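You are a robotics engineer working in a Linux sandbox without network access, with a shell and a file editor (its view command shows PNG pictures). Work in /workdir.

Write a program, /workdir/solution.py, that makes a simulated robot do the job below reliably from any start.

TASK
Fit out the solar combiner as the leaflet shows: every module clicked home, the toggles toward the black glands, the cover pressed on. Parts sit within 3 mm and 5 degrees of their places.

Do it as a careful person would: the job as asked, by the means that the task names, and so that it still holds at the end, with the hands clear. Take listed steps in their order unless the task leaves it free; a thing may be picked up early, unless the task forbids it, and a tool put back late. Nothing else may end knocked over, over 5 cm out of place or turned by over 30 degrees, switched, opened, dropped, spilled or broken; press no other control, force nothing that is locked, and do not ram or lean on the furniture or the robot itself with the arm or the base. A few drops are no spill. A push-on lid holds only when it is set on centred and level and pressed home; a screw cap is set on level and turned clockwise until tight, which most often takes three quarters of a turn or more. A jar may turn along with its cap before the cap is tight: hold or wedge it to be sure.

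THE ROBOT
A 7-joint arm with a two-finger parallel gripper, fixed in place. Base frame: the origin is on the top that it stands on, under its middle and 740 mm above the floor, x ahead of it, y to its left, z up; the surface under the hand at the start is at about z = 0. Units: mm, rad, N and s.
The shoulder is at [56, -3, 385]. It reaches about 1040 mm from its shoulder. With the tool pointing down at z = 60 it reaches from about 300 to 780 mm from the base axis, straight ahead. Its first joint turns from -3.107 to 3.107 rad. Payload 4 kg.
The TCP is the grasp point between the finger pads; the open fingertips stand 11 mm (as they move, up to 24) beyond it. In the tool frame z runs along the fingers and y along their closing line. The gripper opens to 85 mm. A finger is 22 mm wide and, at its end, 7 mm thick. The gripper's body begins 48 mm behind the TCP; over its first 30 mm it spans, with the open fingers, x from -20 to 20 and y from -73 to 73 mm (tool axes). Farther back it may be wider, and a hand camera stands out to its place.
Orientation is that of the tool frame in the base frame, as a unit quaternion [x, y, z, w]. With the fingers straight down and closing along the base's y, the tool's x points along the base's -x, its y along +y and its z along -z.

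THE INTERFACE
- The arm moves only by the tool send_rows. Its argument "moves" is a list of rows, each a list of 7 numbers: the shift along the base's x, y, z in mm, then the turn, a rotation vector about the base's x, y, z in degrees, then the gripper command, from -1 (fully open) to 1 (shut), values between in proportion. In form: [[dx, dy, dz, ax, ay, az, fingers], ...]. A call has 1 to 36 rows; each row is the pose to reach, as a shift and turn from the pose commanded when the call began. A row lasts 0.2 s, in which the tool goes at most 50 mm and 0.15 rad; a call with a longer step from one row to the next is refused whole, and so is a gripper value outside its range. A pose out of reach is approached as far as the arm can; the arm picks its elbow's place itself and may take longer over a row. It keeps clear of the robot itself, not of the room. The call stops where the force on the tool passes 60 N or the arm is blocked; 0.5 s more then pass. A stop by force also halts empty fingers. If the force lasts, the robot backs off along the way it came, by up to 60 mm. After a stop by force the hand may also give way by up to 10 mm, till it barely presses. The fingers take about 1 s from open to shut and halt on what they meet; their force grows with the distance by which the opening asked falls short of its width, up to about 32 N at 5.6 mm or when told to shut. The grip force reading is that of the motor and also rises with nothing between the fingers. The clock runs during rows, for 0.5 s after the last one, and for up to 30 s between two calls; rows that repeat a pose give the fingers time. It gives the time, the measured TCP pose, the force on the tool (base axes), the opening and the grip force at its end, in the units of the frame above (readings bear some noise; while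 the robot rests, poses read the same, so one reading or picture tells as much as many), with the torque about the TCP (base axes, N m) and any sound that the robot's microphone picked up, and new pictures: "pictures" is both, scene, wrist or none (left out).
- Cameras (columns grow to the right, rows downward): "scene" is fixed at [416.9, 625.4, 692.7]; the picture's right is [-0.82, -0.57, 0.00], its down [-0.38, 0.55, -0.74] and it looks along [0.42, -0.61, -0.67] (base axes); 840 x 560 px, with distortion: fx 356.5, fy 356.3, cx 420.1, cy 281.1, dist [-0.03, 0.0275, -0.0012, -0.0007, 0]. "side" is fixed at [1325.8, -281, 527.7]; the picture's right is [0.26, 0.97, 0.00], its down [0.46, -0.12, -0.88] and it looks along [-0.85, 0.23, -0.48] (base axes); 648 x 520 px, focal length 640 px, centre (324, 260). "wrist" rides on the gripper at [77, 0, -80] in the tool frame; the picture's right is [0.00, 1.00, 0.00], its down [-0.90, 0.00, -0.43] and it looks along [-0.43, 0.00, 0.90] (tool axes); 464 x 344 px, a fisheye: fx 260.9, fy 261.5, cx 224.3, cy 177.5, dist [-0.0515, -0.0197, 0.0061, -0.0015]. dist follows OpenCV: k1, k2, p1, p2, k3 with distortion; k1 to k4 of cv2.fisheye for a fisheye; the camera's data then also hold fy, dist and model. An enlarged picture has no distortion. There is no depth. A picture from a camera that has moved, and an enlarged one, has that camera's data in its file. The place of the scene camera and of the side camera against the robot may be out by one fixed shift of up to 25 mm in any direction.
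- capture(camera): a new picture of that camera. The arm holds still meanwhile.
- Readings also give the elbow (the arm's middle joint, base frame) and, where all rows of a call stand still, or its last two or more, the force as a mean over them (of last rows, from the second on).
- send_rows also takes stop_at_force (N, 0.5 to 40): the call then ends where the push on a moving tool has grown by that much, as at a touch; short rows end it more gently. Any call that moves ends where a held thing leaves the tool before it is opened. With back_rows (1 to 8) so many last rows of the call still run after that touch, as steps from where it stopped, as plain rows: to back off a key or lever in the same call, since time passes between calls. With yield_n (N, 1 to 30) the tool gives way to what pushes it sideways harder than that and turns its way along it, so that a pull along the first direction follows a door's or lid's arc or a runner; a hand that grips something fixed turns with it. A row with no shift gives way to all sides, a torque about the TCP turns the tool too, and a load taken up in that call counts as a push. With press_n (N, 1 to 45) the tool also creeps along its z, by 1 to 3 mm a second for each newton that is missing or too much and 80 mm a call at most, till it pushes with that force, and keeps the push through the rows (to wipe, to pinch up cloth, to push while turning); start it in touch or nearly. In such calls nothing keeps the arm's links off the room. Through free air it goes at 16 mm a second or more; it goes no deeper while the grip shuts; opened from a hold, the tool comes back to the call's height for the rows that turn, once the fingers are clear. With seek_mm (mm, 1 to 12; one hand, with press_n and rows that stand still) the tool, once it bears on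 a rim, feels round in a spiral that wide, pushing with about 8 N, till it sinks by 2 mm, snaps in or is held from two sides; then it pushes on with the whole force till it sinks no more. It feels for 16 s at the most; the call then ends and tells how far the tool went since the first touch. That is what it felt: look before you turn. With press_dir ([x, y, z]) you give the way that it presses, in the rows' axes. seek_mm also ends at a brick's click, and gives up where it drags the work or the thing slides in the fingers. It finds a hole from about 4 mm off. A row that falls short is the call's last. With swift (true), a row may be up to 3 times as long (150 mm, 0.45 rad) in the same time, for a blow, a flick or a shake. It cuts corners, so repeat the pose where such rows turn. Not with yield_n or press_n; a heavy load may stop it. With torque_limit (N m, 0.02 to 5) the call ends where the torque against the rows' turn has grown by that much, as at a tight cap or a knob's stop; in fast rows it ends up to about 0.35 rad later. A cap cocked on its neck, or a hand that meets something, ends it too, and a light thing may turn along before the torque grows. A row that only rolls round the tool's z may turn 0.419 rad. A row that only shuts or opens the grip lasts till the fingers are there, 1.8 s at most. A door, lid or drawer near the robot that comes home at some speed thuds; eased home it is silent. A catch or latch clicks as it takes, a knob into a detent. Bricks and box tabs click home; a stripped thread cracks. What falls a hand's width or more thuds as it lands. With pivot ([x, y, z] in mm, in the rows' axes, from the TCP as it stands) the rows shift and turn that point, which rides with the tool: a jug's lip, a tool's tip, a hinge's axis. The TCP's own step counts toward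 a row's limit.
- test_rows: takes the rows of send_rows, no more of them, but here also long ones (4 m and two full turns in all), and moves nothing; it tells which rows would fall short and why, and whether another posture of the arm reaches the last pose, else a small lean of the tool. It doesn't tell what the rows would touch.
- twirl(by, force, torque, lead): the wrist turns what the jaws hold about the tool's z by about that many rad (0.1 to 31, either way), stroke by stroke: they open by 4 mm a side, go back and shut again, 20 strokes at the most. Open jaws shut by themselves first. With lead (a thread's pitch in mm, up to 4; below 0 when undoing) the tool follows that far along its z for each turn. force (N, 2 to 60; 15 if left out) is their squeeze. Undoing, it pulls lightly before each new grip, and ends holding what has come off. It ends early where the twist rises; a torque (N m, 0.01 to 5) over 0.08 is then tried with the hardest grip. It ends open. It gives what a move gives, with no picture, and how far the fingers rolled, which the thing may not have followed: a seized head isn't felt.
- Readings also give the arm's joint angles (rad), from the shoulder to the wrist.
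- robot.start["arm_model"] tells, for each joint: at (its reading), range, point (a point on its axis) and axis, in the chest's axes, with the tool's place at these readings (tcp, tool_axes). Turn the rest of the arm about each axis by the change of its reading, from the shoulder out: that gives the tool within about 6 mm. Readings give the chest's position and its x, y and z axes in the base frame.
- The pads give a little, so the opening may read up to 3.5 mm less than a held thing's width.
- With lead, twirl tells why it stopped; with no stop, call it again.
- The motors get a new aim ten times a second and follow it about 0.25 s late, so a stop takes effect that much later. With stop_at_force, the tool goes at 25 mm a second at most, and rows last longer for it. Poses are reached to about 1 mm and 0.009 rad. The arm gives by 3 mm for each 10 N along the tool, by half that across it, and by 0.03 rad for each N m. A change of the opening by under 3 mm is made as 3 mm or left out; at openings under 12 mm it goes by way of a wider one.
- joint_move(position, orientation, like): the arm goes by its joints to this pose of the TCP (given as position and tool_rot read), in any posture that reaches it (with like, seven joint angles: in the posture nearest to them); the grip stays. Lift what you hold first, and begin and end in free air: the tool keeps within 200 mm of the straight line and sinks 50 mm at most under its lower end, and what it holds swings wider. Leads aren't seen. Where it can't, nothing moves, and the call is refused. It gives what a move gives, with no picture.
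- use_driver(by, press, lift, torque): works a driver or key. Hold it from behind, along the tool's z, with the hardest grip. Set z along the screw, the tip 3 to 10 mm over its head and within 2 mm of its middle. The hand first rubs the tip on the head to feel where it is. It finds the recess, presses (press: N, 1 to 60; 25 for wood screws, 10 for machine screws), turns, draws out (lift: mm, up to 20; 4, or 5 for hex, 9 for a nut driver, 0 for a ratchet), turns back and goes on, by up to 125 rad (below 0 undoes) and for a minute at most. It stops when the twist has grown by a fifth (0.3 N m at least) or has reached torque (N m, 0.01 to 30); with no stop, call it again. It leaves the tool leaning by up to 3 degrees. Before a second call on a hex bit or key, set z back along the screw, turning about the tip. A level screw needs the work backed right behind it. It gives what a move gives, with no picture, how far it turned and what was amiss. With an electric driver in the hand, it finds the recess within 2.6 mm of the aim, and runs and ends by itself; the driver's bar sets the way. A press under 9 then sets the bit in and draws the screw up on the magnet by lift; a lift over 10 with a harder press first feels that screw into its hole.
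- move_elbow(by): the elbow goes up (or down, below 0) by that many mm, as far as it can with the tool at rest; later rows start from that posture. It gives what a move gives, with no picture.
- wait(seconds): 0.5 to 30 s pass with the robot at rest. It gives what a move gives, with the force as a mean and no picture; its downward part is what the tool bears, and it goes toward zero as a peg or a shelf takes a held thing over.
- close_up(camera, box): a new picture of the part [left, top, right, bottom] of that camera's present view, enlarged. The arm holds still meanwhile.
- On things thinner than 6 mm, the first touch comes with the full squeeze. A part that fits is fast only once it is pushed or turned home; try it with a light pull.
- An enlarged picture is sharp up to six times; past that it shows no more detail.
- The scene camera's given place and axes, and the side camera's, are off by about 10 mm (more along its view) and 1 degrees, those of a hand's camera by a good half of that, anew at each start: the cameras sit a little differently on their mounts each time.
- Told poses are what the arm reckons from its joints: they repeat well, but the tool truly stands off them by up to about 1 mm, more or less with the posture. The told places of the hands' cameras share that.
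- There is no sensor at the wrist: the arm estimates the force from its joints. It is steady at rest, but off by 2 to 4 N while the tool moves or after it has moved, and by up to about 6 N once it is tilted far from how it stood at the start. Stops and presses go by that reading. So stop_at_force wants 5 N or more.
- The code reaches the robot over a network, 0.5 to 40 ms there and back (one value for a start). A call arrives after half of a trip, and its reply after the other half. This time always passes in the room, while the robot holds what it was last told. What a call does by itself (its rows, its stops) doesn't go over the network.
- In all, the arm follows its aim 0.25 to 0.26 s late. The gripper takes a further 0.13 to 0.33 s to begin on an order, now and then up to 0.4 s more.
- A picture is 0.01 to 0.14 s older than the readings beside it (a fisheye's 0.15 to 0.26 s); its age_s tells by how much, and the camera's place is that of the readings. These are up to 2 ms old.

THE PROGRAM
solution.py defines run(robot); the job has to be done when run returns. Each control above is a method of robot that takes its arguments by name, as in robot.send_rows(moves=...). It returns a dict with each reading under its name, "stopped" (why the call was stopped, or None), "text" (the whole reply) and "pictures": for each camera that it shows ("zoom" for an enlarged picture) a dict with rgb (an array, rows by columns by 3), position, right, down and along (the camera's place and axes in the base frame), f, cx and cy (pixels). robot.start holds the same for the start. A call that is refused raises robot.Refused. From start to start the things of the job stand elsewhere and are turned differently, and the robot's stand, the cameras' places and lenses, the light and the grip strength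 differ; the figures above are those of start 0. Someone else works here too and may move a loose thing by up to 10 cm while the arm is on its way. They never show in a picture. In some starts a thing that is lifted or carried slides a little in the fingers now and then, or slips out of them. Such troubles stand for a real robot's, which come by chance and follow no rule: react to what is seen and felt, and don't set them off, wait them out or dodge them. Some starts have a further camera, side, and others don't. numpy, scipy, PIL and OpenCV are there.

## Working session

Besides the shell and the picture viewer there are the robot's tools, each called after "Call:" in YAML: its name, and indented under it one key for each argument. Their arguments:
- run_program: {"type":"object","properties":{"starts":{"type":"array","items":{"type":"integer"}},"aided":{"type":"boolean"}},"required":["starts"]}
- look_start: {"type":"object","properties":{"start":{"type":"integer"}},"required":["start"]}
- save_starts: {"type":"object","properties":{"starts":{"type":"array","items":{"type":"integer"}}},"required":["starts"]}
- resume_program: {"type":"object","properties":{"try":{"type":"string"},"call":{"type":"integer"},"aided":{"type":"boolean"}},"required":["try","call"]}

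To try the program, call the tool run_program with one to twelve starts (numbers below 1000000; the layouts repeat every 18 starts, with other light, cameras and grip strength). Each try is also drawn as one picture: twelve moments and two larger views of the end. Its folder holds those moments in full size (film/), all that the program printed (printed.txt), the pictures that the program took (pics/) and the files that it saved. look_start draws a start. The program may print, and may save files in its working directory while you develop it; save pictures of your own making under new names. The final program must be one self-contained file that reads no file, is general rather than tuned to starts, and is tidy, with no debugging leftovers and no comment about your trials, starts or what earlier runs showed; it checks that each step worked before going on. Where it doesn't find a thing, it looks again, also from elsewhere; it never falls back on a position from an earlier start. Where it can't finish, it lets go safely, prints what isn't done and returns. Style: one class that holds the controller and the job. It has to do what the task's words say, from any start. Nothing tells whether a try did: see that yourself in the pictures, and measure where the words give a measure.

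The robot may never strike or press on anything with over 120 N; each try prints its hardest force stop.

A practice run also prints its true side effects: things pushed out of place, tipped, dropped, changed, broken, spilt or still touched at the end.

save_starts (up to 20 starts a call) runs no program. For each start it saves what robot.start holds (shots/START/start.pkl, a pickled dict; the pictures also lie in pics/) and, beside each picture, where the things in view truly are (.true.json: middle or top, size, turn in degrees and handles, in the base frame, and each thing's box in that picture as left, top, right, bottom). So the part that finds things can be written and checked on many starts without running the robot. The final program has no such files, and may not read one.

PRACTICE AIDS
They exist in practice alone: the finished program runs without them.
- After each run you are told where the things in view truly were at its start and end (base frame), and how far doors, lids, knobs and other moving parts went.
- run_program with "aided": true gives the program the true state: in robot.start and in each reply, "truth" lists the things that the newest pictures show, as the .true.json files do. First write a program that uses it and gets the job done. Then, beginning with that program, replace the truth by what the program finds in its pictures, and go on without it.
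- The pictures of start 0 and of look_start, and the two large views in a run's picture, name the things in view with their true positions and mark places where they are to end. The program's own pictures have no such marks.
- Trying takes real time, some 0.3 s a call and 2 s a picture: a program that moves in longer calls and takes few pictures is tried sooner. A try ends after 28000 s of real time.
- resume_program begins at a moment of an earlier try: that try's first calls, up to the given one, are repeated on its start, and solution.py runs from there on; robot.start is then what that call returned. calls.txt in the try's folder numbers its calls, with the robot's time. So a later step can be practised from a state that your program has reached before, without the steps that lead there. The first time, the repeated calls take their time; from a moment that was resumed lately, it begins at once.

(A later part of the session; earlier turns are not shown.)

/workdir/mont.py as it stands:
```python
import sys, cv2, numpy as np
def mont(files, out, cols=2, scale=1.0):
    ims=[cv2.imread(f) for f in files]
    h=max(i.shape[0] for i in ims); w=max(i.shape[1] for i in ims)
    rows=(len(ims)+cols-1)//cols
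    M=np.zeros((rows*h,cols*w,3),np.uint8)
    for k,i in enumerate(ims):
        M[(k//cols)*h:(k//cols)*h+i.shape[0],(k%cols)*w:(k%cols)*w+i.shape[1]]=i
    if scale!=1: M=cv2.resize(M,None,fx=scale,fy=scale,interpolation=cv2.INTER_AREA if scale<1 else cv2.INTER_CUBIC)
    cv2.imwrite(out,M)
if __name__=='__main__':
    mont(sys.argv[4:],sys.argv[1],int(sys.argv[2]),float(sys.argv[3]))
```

Call:
run_program:
  starts: [14]
  aided: true

```text
start 14: the program ran to its end; ended at 0 s after 10 calls; force stops 0; side effects: none; picture: runs/003_start14/film.png
truly, at the start (base frame, mm): string breaker middle [601.0, 485.0, 36.0], turned 176.0 degrees; string breaker middle [631.0, 269.0, 36.0], turned 146.0 degrees; string breaker middle [737.0, 390.0, 36.0], turned -169.0 degrees; string breaker middle [806.0, 416.0, 36.0], turned 143.0 degrees; main isolator middle [429.0, 525.0, 18.0], turned 56.0 degrees; surge base middle [774.0, 224.0, 18.0], turned -53.0 degrees; surge cartridge middle [358.0, 167.0, 9.0], turned 42.0 degrees; surge cartridge middle [244.0, 553.0, 9.0], turned 147.0 degrees; end stop middle [536.0, 538.0, 5.0], turned 59.0 degrees; clear cover middle [196.0, 343.0, 39.0], turned 3.0 degrees
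truly, at the end (base frame, mm): string breaker middle [601.0, 485.0, 36.0], turned 176.0 degrees; string breaker middle [631.0, 269.0, 36.0], turned 146.0 degrees; string breaker middle [737.0, 390.0, 36.0], turned -169.0 degrees; string breaker middle [806.0, 416.0, 36.0], turned 143.0 degrees; main isolator middle [429.0, 525.0, 18.0], turned 56.0 degrees; surge base middle [774.0, 224.0, 18.0], turned -53.0 degrees; surge cartridge middle [358.0, 167.0, 9.0], turned 42.0 degrees; surge cartridge middle [244.0, 553.0, 9.0], turned 147.0 degrees; end stop middle [536.0, 538.0, 5.0], turned 59.0 degrees; clear cover middle [196.0, 343.0, 39.0], turned 3.0 degrees
: 0.106, 'rgb': (564, 840, 3)}
4.63 times; it has an f, cx and cy of its own
c {'position': array([392.7, 636.2, 682.6]), 'right': array([-0.884 ,  0.4674,  0.    ]), 'down': array([ 0.4305,  0.8142, -0.3896]), 'along': array([-0.1821, -0.3444, -0.921 ]), 'f': 2031.2, 'cx': 1364.2, 'cy': 1423.1, 'age_s': 0.126, 'rgb': (564, 840, 3)}
5.22 times; it has an f, cx and cy of its own
d {'position': array([392.7, 636.2, 682.6]), 'right': array([-0.884 ,  0.4674,  0.    ]), 'down': array([ 0.4305,  0.8142, -0.3896]), 'along': array([-0.1821, -0.3444, -0.921 ]), 'f': 2175.8, 'cx': 1963.2, 'cy': 961.2, 'age_s': 0.079, 'rgb': (564, 840, 3)}
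5.59 times; it has an f, cx and cy of its own
e {'position': array([392.7, 636.2, 682.6]), 'right': array([-0.884 ,  0.4674,  0.    ]), 'down': array([ 0.4305,  0.8142, -0.3896]), 'along': array([-0.1821, -0.3444, -0.921 ]), 'f': 2177.5, 'cx': 1263.2, 'cy': 1074.6, 'age_s': 0.119, 'rgb': (564, 840, 3)}
5.59 times; it has an f, cx and cy of its own
f {'position': array([392.7, 636.2, 682.6]), 'right': array([-0.884 ,  0.4674,  0.    ]), 'down': array([ 0.4305,  0.8142, -0.3896]), 'along': array([-0.1821, -0.3444, -0.921 ]), 'f': 2698.4, 'cx': 2023.1, 'cy': 846.2, 'age_s': 0.082, 'rgb': (564, 840, 3)}
6.93 times; it has an f, cx and cy of its own
g {'position': array([392.7, 636.2, 682.6]), 'right': array([-0.884 ,  0.4674,  0.    ]), 'down': array([ 0.4305,  0.8142, -0.3896]), 'along': array([-0.1821, -0.3444, -0.921 ]), 'f': 1615.8, 'cx': 921.0, 'cy': 150.1, 'age_s': 0.112, 'rgb': (564, 840, 3)}
4.15 times; it has an f, cx and cy of its own
h {'position': array([392.7, 636.2, 682.6]), 'right': array([-0.884 ,  0.4674,  0.    ]), 'down': array([ 0.4305,  0.8142, -0.3896]), 'along': array([-0.1821, -0.3444, -0.921 ]), 'f': 1707.7, 'cx': 884.2, 'cy': -243.8, 'age_s': 0.075, 'rgb': (564, 840, 3)}
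4.39 times; it has an f, cx and cy of its own
i {'position': array([392.7, 636.2, 682.6]), 'right': array([-0.884 ,  0.4674,  0.    ]), 'down': array([ 0.4305,  0.8142, -0.3896]), 'along': array([-0.1821, -0.3444, -0.921 ]), 'f': 2035.3, 'cx': 1838.1, 'cy': 76.0, 'age_s': 0.095, 'rgb': (564, 840, 3)}
5.23 times; it has an f, cx and cy of its own
j {'position': array([392.7, 636.2, 682.6]), 'right': array([-0.884 ,  0.4674,  0.    ]), 'down': array([ 0.4305,  0.8142, -0.3896]), 'along': array([-0.1821, -0.3444, -0.921 ]), 'f': 1752.4, 'cx': 341.0, 'cy': 478.9, 'age_s': 0.069, 'rgb': (564, 840, 3)}
4.50 times; it has an f, cx and cy of its own
```

```bash
cd /workdir; ls runs/003_start14 runs/003_start14/*/ ; cat runs/003_start14/calls.txt | head -20; P=runs/003_start14/pics; python3 mont.py v/a.png 2 1 $(ls $P/*zoom*.png | sed -n 2,6p)
```

```text
runs/003_start14:
calls.txt
film
film.png
pics
printed.txt
solution.py

runs/003_start14/film/:
00_0s.png
01_0s.png
02_0s.png
03_0s.png
04_0s.png
05_0s.png
06_0s.png
07_0s.png
08_0s.png
09_0s.png
10_0s.png
11_0s.png

runs/003_start14/pics/:
000_scene.json
000_scene.png
000_side.json
000_side.png
000_wrist.json
000_wrist.png
001_zoom.json
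001_zoom.png
002_zoom.json
002_zoom.png
003_zoom.json
003_zoom.png
004_zoom.json
004_zoom.png
005_zoom.json
005_zoom.png
006_zoom.json
006_zoom.png
007_zoom.json
007_zoom.png
008_zoom.json
008_zoom.png
009_zoom.json
009_zoom.png
010_zoom.json
010_zoom.png
1 0.0 s close_up
2 0.1 s close_up
3 0.1 s close_up
4 0.1 s close_up
5 0.1 s close_up
6 0.2 s close_up
7 0.2 s close_up
8 0.2 s close_up
9 0.3 s close_up
10 0.3 s close_up
```

View /workdir/v/a.png

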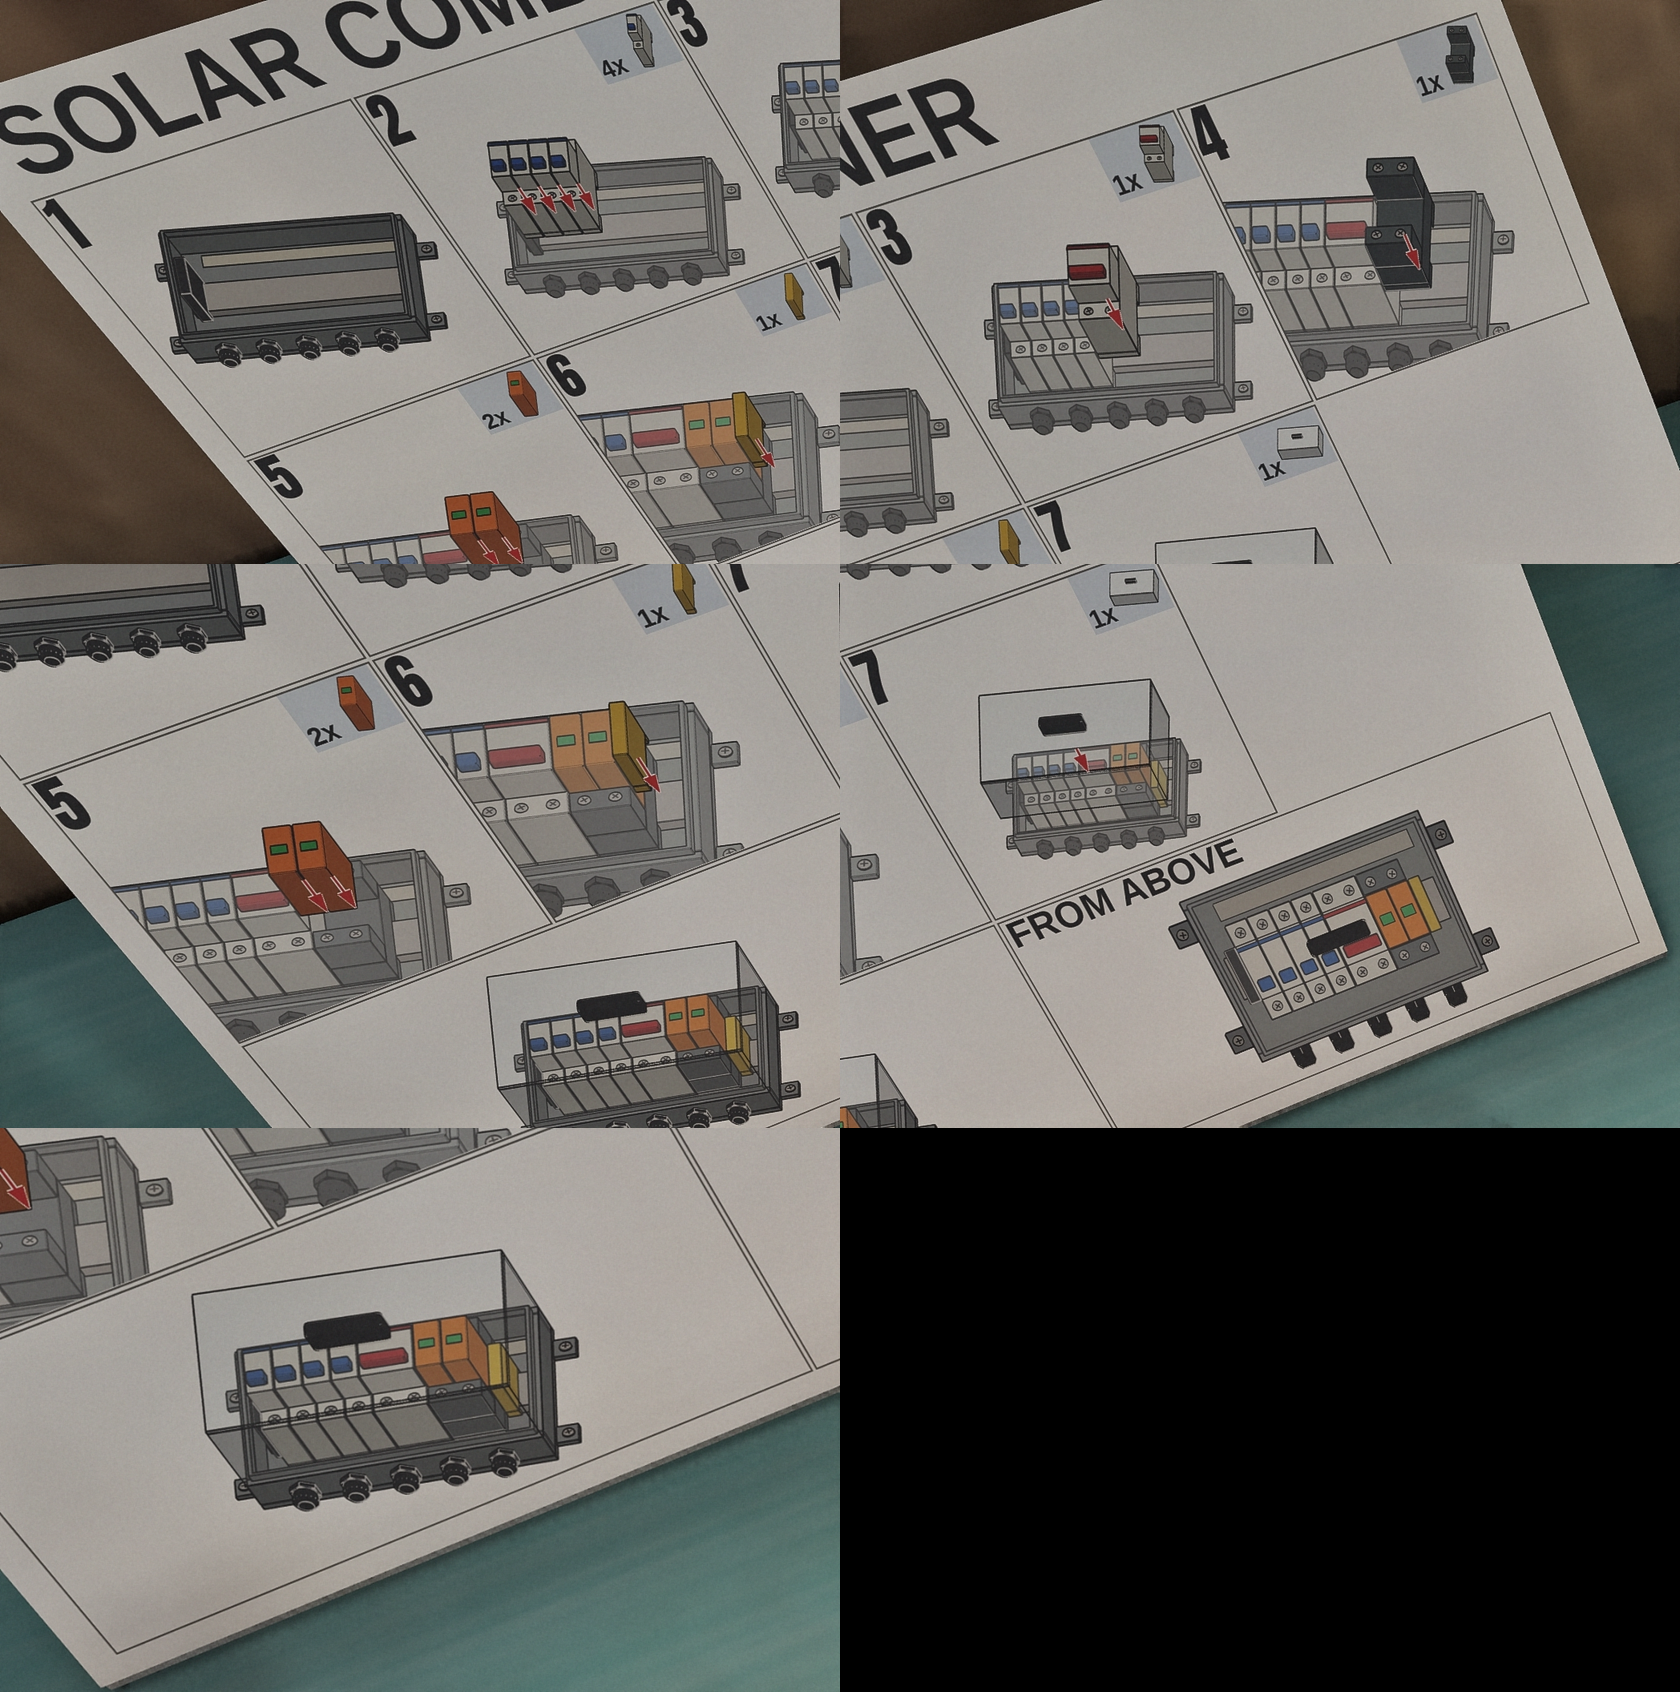

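```bash
cd /workdir; P=runs/003_start14/pics; python3 mont.py v/a.png 2 1 $(ls $P/*zoom*.png | sed -n 7,10p)
```

```text
(no output)
```

View /workdir/v/a.png

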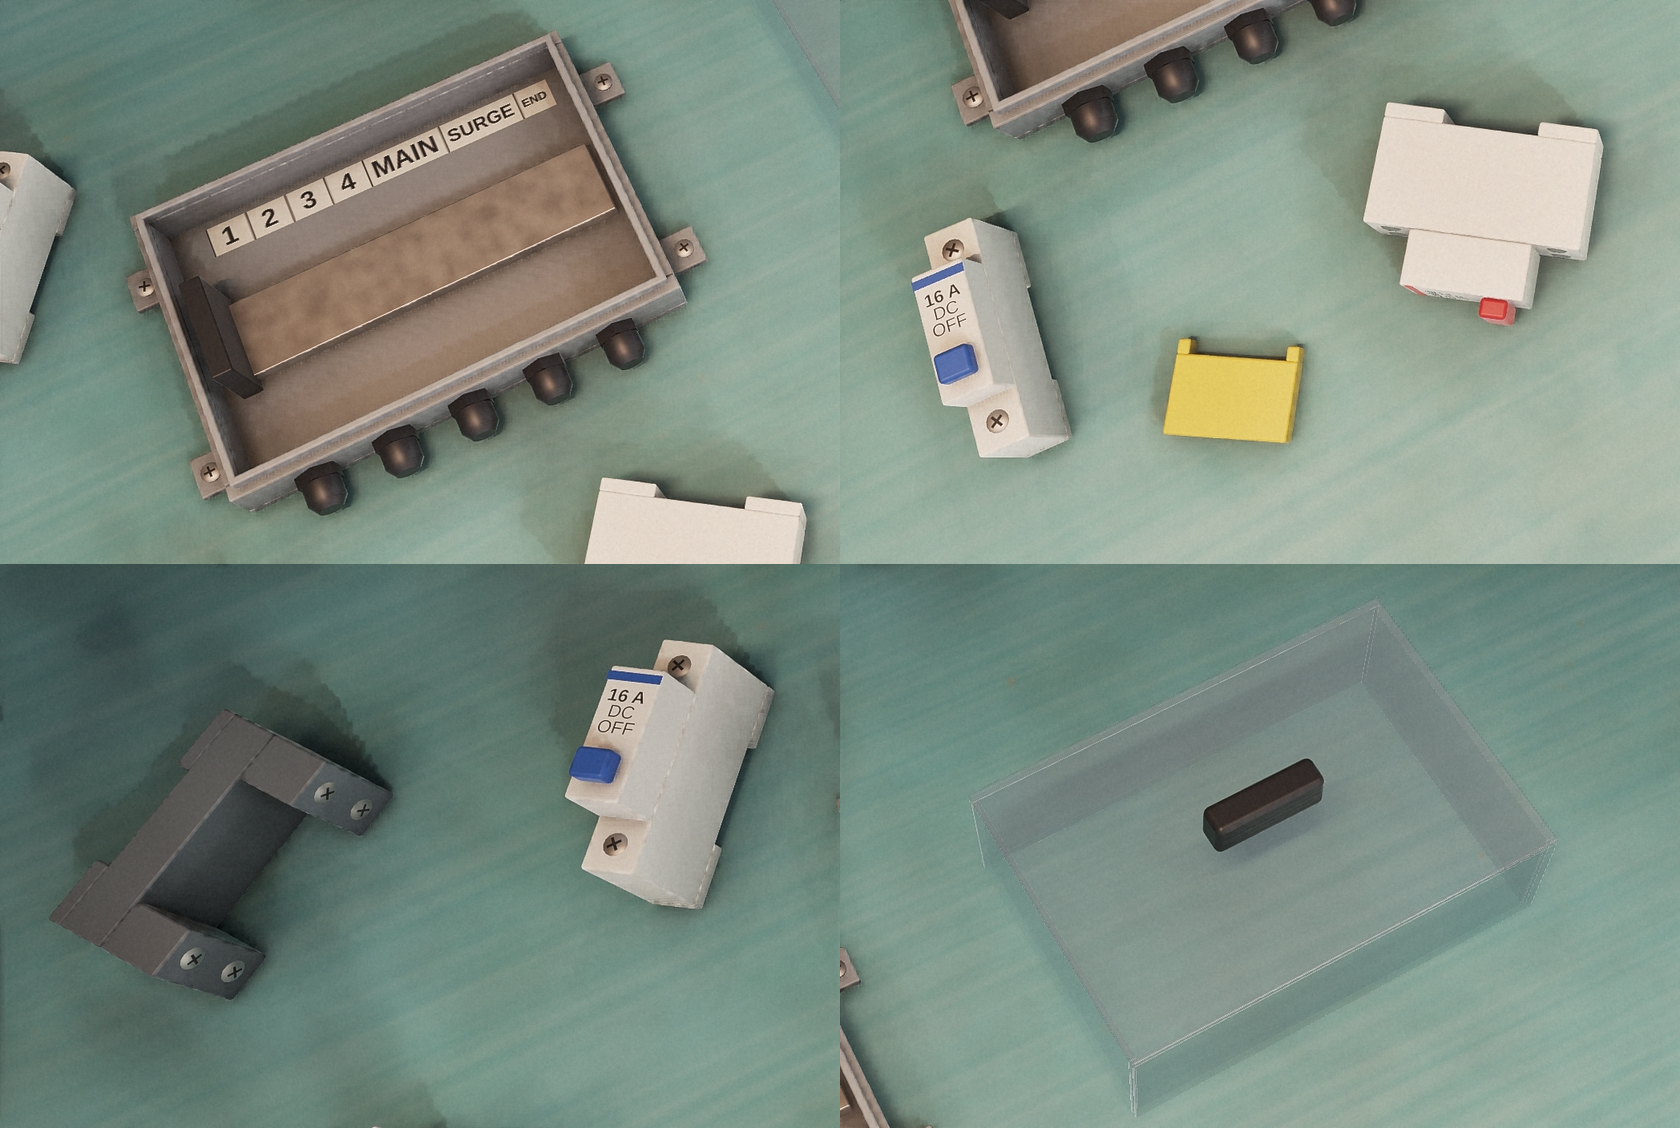

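View /workdir/runs/003_start14/film.png

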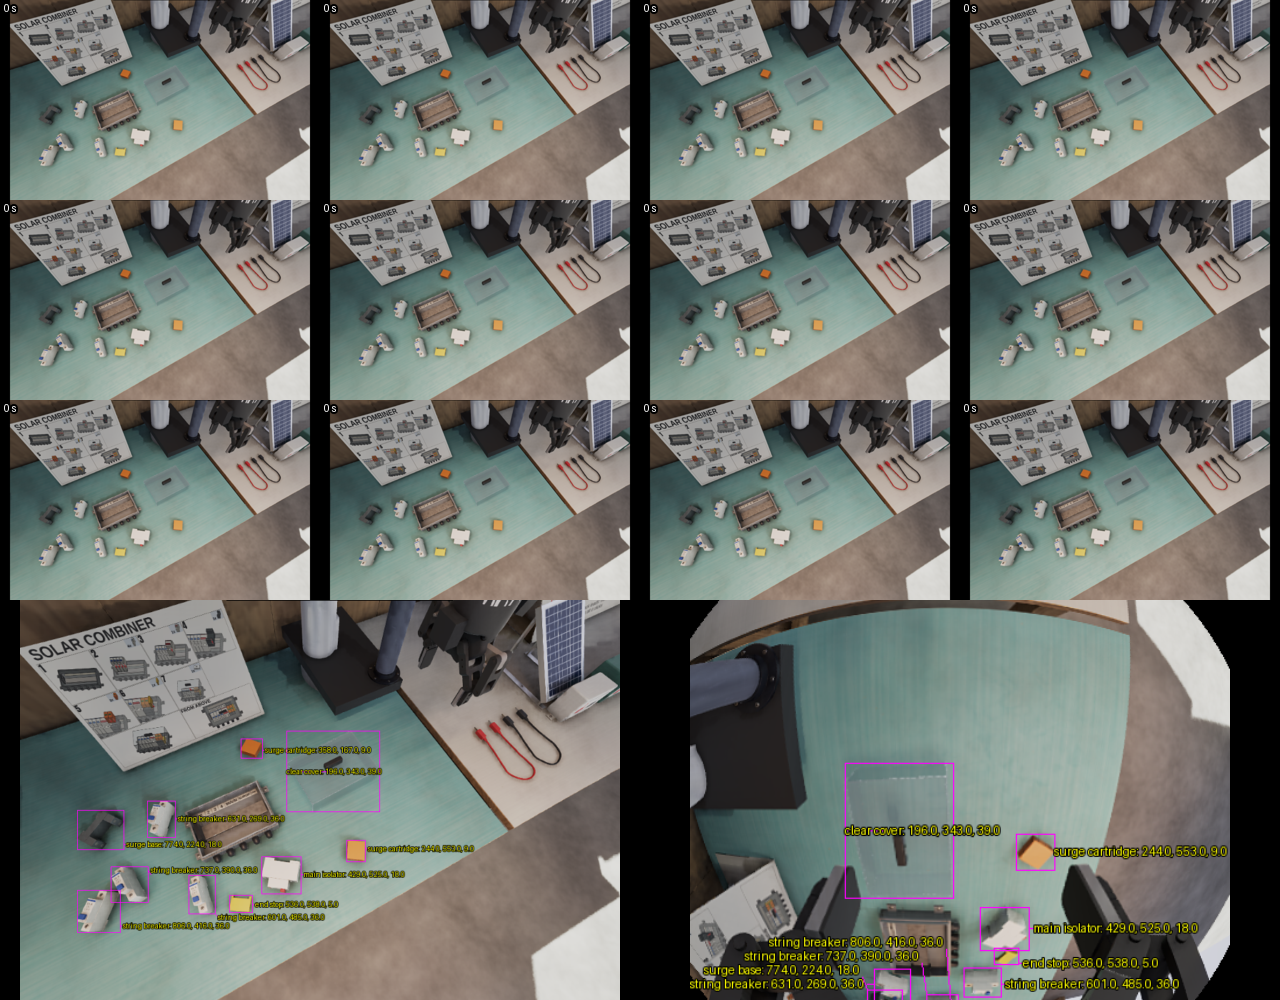

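```bash
cd /workdir; cat > ex.py <<'E'
import numpy as np, cv2, pickle
from scipy.spatial.transform import Rotation as Rot
def down(yaw_deg, tilt_deg=0):
    # camera side (tool x) points along yaw; tilt>0 raises the camera side
    a=np.radians(yaw_deg); x=np.array([np.cos(a),np.sin(a),0]); z=np.array([0,0,-1.]); y=np.cross(z,x)
    return np.c_[x,y,z]@Rot.from_rotvec([0,np.radians(-tilt_deg),0]).as_matrix()
class Ex:
    def __init__(s,robot):
        s.r=robot; s.last=robot.start; s.g=-1; s.sync(); s.log=[]
    def sync(s):
        s.p=np.array(s.last['position'],float); s.R=Rot.from_quat(s.last['tool_rot']).as_matrix()
    def go(s,p,R=None,g=None,step=40,hold=1,**kw):
        p=np.array(p,float); R=s.R if R is None else R
        if g is not None: s.g=g
        d=p-s.p; w=Rot.from_matrix(R@s.R.T).as_rotvec()
        n=int(max(1,np.ceil(np.linalg.norm(d)/step),np.ceil(np.linalg.norm(w)/0.13)))
        rows=[[*(d*k/n),*np.degrees(w*k/n),s.g] for k in range(1,n+1)]
        rows+= [rows[-1]]*hold
        s.last=s.r.send_rows(moves=[[float(v) for v in r] for r in rows],**kw)
        s.p,s.R=p,R
        if s.last['stopped']: print('STOP',s.last['stopped']); s.sync()
        return s.last
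    def shot(s,name,cam,box=None):
        r=s.r.capture(camera=cam) if box is None else s.r.close_up(camera=cam,box=[int(v) for v in box])
        p=r['pictures']['zoom' if box is not None else cam]
        s.log.append(dict(name=name,cam=cam,box=box,pic=p,p=np.array(s.last['position']),q=np.array(s.last['tool_rot']),j=s.last['joint angles'],opening=s.last['opening'],truth=r.get('truth'),keys=list(r)))
        return p
    def save(s,f): pickle.dump(s.log,open(f,'wb'))
def proj(p,X):
    d=np.array(X,float)-p['position']; return np.array([p['cx']+p['f']*d@p['right']/(d@p['along']),p['cy']+p['f']*d@p['down']/(d@p['along'])])
E
cat > solution.py <<'E'
import sys; sys.path.insert(0,'/workdir')
from ex import *
def run(robot):
    import os; print(os.getcwd(), os.listdir('.'))
    e=Ex(robot)
    side=robot.start['pictures']['side']; print(side['position'],side['along'])
    r=e.go([440,340,300],down(180)); print(r['text']); print(r.keys())
    e.shot('w','wrist'); e.shot('wz','wrist',[116,86,348,258]); e.shot('wz2','wrist',[190,150,270,210]); e.shot('wz3','wrist',[0,0,464,344]); e.shot('wz4','wrist',[0,0,150,110])
    print(e.log[-1]['keys'])
    a=np.degrees(np.arctan2(side['along'][1],side['along'][0]))
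    P=np.array([600,380,250.])
    for yaw,g in [(180,-1),(135,-1),(90,-1),(90,-0.06),(90,1),(180,1),(225,-0.06),(270,-0.06)]:
        r=e.go(P,down(yaw),g=g,hold=6); print(yaw,r['position'],r['tool_rot'],r['opening'],r['grasp_force'],r['joint angles'])
        c=proj(side,P+[0,0,100]); e.shot(f's{yaw}_{g}','side',[c[0]-130,c[1]-105,c[0]+130,c[1]+105])
    e.save('log.pkl')
E
```

```text
(no output)
```

Call:
run_program:
  starts: [14]
  aided: true

```text
start 14: the program ran to its end; ended at 27 s after 22 calls; force stops 0; side effects: none; picture: runs/004_start14/film.png
truly, at the start (base frame, mm): string breaker middle [601.0, 485.0, 36.0], turned 176.0 degrees; string breaker middle [631.0, 269.0, 36.0], turned 146.0 degrees; string breaker middle [737.0, 390.0, 36.0], turned -169.0 degrees; string breaker middle [806.0, 416.0, 36.0], turned 143.0 degrees; main isolator middle [429.0, 525.0, 18.0], turned 56.0 degrees; surge base middle [774.0, 224.0, 18.0], turned -53.0 degrees; surge cartridge middle [358.0, 167.0, 9.0], turned 42.0 degrees; surge cartridge middle [244.0, 553.0, 9.0], turned 147.0 degrees; end stop middle [536.0, 538.0, 5.0], turned 59.0 degrees; clear cover middle [196.0, 343.0, 39.0], turned 3.0 degrees
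truly, at the end (base frame, mm): string breaker middle [601.0, 485.0, 36.0], turned 176.0 degrees; string breaker middle [631.0, 269.0, 36.0], turned 146.0 degrees; string breaker middle [737.0, 390.0, 36.0], turned -169.0 degrees; string breaker middle [806.0, 416.0, 36.0], turned 143.0 degrees; main isolator middle [429.0, 525.0, 18.0], turned 56.0 degrees; surge base middle [774.0, 224.0, 18.0], turned -53.0 degrees; surge cartridge middle [358.0, 167.0, 9.0], turned 42.0 degrees; surge cartridge middle [244.0, 553.0, 9.0], turned 147.0 degrees; end stop middle [536.0, 538.0, 5.0], turned 59.0 degrees; clear cover middle [196.0, 343.0, 39.0], turned 3.0 degrees; leaflet middle [489.0, -25.0, 133.0], turned -179.0 degrees
/workdir/runs/004_start14 ['.link', 'solution.py', 'printed.txt', 'pics']
[1215.4  795.4  387.9] [-0.8396 -0.4522 -0.3009]
time_s: 2.9
position: [439.8, 339.9, 299.5]
tool_rot: [0.0, 1.0, 0.001, -0.001]
ft_force: [1.2, 1.7, -1.3]
moment: [-0.2, 0.1, 0.05]
opening: 85.2
grasp_force: 0.0
joint angles: [0.759, 0.56, 0.052, 1.443, -0.033, 1.14, 2.442]
elbow: [226.0, 150.0, 741.0]
joints allow a turn about the tool's z of: [6.283, -1.396]
chest position: [0.1, 0.0, 384.7]
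chest axes: [[1.0, -0.0001, 0.0], [0.0001, 1.0, 0.0], [0.0, 0.0, 1.0]]
dict_keys(['stopped', 'text', 'time_s', 'position', 'tool_rot', 'ft_force', 'moment', 'opening', 'grasp_force', 'joint angles', 'elbow', "joints allow a turn about the tool's z of", 'chest position', 'chest axes', 'truth', 'pictures'])
['stopped', 'text', '0.95 times; it has an f, cx and cy of its own', 'truth', 'pictures']
180 [599.2, 379.5, 249.9] [0.0, 1.0, 0.001, 0.0] 85.2 0.0 [0.63, 0.981, 0.058, 0.778, -0.049, 1.382, 2.553]
135 [599.7, 379.9, 249.9] [0.383, 0.924, -0.001, -0.001] 85.2 0.1 [0.682, 0.988, 0.22, 0.771, -0.187, 1.398, 1.827]
90 [600.0, 380.0, 250.7] [0.706, 0.708, -0.001, -0.002] 85.2 0.0 [0.723, 0.995, 0.342, 0.771, -0.291, 1.412, 1.091]
90 [600.0, 380.0, 250.6] [0.706, 0.708, -0.001, -0.002] 45.3 0.0 [0.723, 0.995, 0.342, 0.771, -0.291, 1.412, 1.091]
90 [600.0, 380.0, 250.6] [0.706, 0.708, -0.001, -0.002] 0.0 24.9 [0.723, 0.995, 0.342, 0.771, -0.291, 1.412, 1.091]
180 [600.1, 380.0, 250.4] [0.0, 1.0, 0.001, 0.0] 0.0 24.9 [0.637, 0.984, 0.08, 0.77, -0.068, 1.388, 2.56]
225 [599.5, 379.9, 249.6] [-0.383, 0.924, -0.002, 0.0] 45.3 0.1 [0.403, 1.073, -0.71, 0.752, 0.618, 1.466, 3.06]
270 [599.7, 378.9, 249.6] [-0.477, 0.879, 0.0, 0.001] 45.3 0.0 [0.318, 1.414, -1.859, 0.75, 1.674, 1.88, 3.061]
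```

```bash
cd /workdir; P=runs/004_start14/pics; ls $P; python3 mont.py v/a.png 3 1 $P/001_wrist.png $P/00{2,3,4,5}_zoom.png; python3 mont.py v/b.png 3 1 $P/00{6,7,8,9}_zoom.png $P/01{0,1}_zoom.png; cat $P/00{1,2,3,4,5}*.json
```

```text
000_scene.json
000_scene.png
000_side.json
000_side.png
000_wrist.json
000_wrist.png
002_wrist.json
002_wrist.png
003_zoom.json
003_zoom.png
004_zoom.json
004_zoom.png
005_zoom.json
005_zoom.png
006_zoom.json
006_zoom.png
009_zoom.json
009_zoom.png
011_zoom.json
011_zoom.png
014_zoom.json
014_zoom.png
016_zoom.json
016_zoom.png
019_zoom.json
019_zoom.png
021_zoom.json
021_zoom.png
024_zoom.json
024_zoom.png
026_zoom.json
026_zoom.png
{"position": [362.6, 339.7, 378.7], "right": [0.0008, 1.0, 0.0015], "down": [0.9034, -0.0015, 0.4287], "along": [0.4287, 0.001, -0.9034], "f": 260.9, "cx": 224.3, "cy": 177.5, "fy": 261.5, "dist": [-0.0515, -0.0197, 0.0061, -0.0015], "model": "fisheye", "age_s": 0.172}{"position": [362.6, 339.7, 378.6], "right": [0.0008, 1.0, 0.0015], "down": [0.9033, -0.0015, 0.4289], "along": [0.4289, 0.001, -0.9033], "f": 453.1, "cx": 213.4, "cy": 244.0, "age_s": 0.159}{"position": [362.6, 339.7, 378.6], "right": [0.0008, 1.0, 0.0016], "down": [0.9033, -0.0015, 0.429], "along": [0.429, 0.001, -0.9033], "f": 1489.1, "cx": 198.2, "cy": 217.1, "age_s": 0.169}{"position": [362.5, 339.7, 378.7], "right": [0.0008, 1.0, 0.0016], "down": [0.9032, -0.0015, 0.4292], "along": [0.4292, 0.0011, -0.9032], "f": 108.2, "cx": 231.8, "cy": 231.8, "age_s": 0.165}[ WARN:0@0.006] global loadsave.cpp:275 findDecoder imread_('runs/004_start14/pics/001_wrist.png'): can't open/read file: check file path/integrity
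[ WARN:0@0.006] global loadsave.cpp:275 findDecoder imread_('runs/004_start14/pics/002_zoom.png'): can't open/read file: check file path/integrity
Traceback (most recent call last):
  File "/workdir/mont.py", line 12, in <module>
    mont(sys.argv[4:],sys.argv[1],int(sys.argv[2]),float(sys.argv[3]))
    ~~~~^^^^^^^^^^^^^^^^^^^^^^^^^^^^^^^^^^^^^^^^^^^^^^^^^^^^^^^^^^^^^^
  File "/workdir/mont.py", line 4, in mont
    h=max(i.shape[0] for i in ims); w=max(i.shape[1] for i in ims)
  File "/workdir/mont.py", line 4, in <genexpr>
    h=max(i.shape[0] for i in ims); w=max(i.shape[1] for i in ims)
          ^^^^^^^
AttributeError: 'NoneType' object has no attribute 'shape'
[ WARN:0@0.011] global loadsave.cpp:275 findDecoder imread_('runs/004_start14/pics/007_zoom.png'): can't open/read file: check file path/integrity
[ WARN:0@0.012] global loadsave.cpp:275 findDecoder imread_('runs/004_start14/pics/008_zoom.png'): can't open/read file: check file path/integrity
[ WARN:0@0.018] global loadsave.cpp:275 findDecoder imread_('runs/004_start14/pics/010_zoom.png'): can't open/read file: check file path/integrity
Traceback (most recent call last):
  File "/workdir/mont.py", line 12, in <module>
    mont(sys.argv[4:],sys.argv[1],int(sys.argv[2]),float(sys.argv[3]))
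    ~~~~^^^^^^^^^^^^^^^^^^^^^^^^^^^^^^^^^^^^^^^^^^^^^^^^^^^^^^^^^^^^^^
  File "/workdir/mont.py", line 4, in mont
    h=max(i.shape[0] for i in ims); w=max(i.shape[1] for i in ims)
  File "/workdir/mont.py", line 4, in <genexpr>
    h=max(i.shape[0] for i in ims); w=max(i.shape[1] for i in ims)
          ^^^^^^^
AttributeError: 'NoneType' object has no attribute 'shape'
cat: 'runs/004_start14/pics/001*.json': No such file or directory
```

View /workdir/v/a.png

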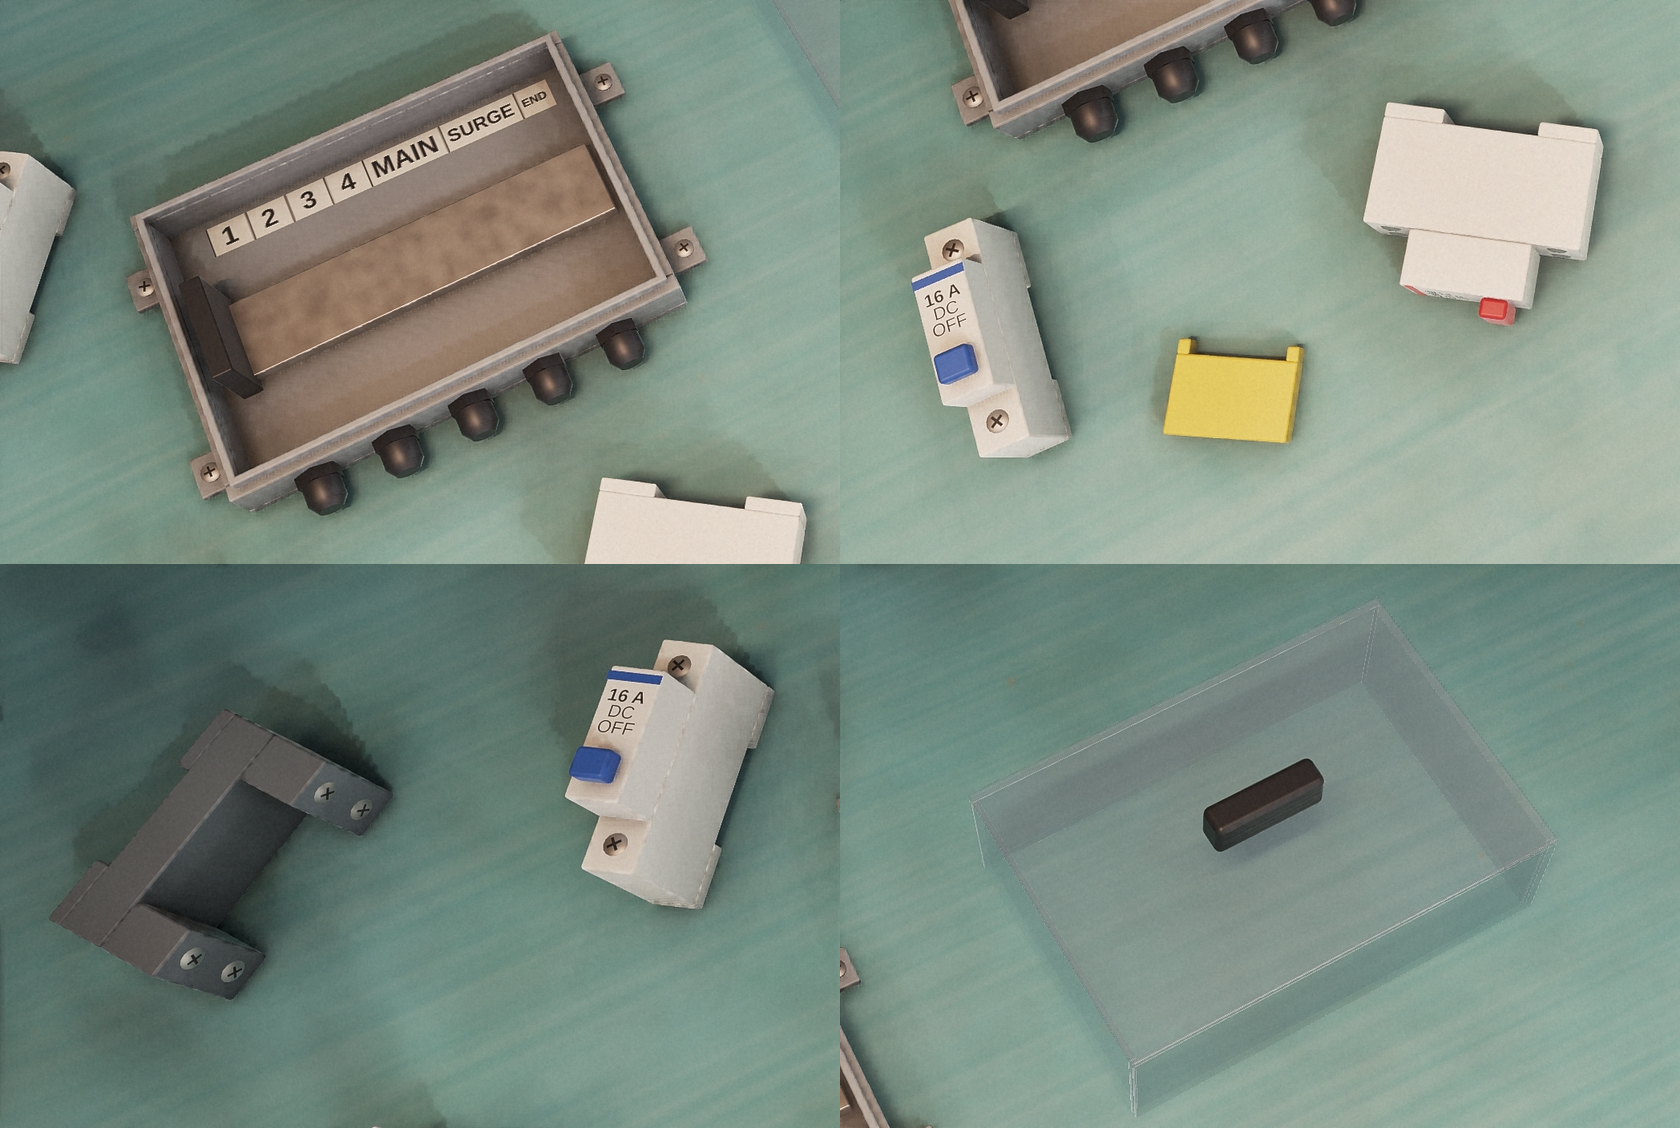

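View /workdir/v/b.png

```text
The path /workdir/v/b.png does not exist. Please provide a valid path.
```

```bash
cd /workdir; P=runs/004_start14/pics; python3 mont.py v/a.png 3 1 $P/002_wrist.png $P/00{3,4,5,6}_zoom.png; python3 mont.py v/b.png 3 1 $P/009_zoom.png $P/01{1,4,6,9}_zoom.png $P/021_zoom.png; cat $P/006*.json
```

```text
{"position": [362.5, 339.7, 378.7], "right": [0.0008, 1.0, 0.0017], "down": [0.9031, -0.0015, 0.4294], "along": [0.4294, 0.0012, -0.9031], "f": 248.0, "cx": 531.7, "cy": 531.7, "age_s": 0.185}
```

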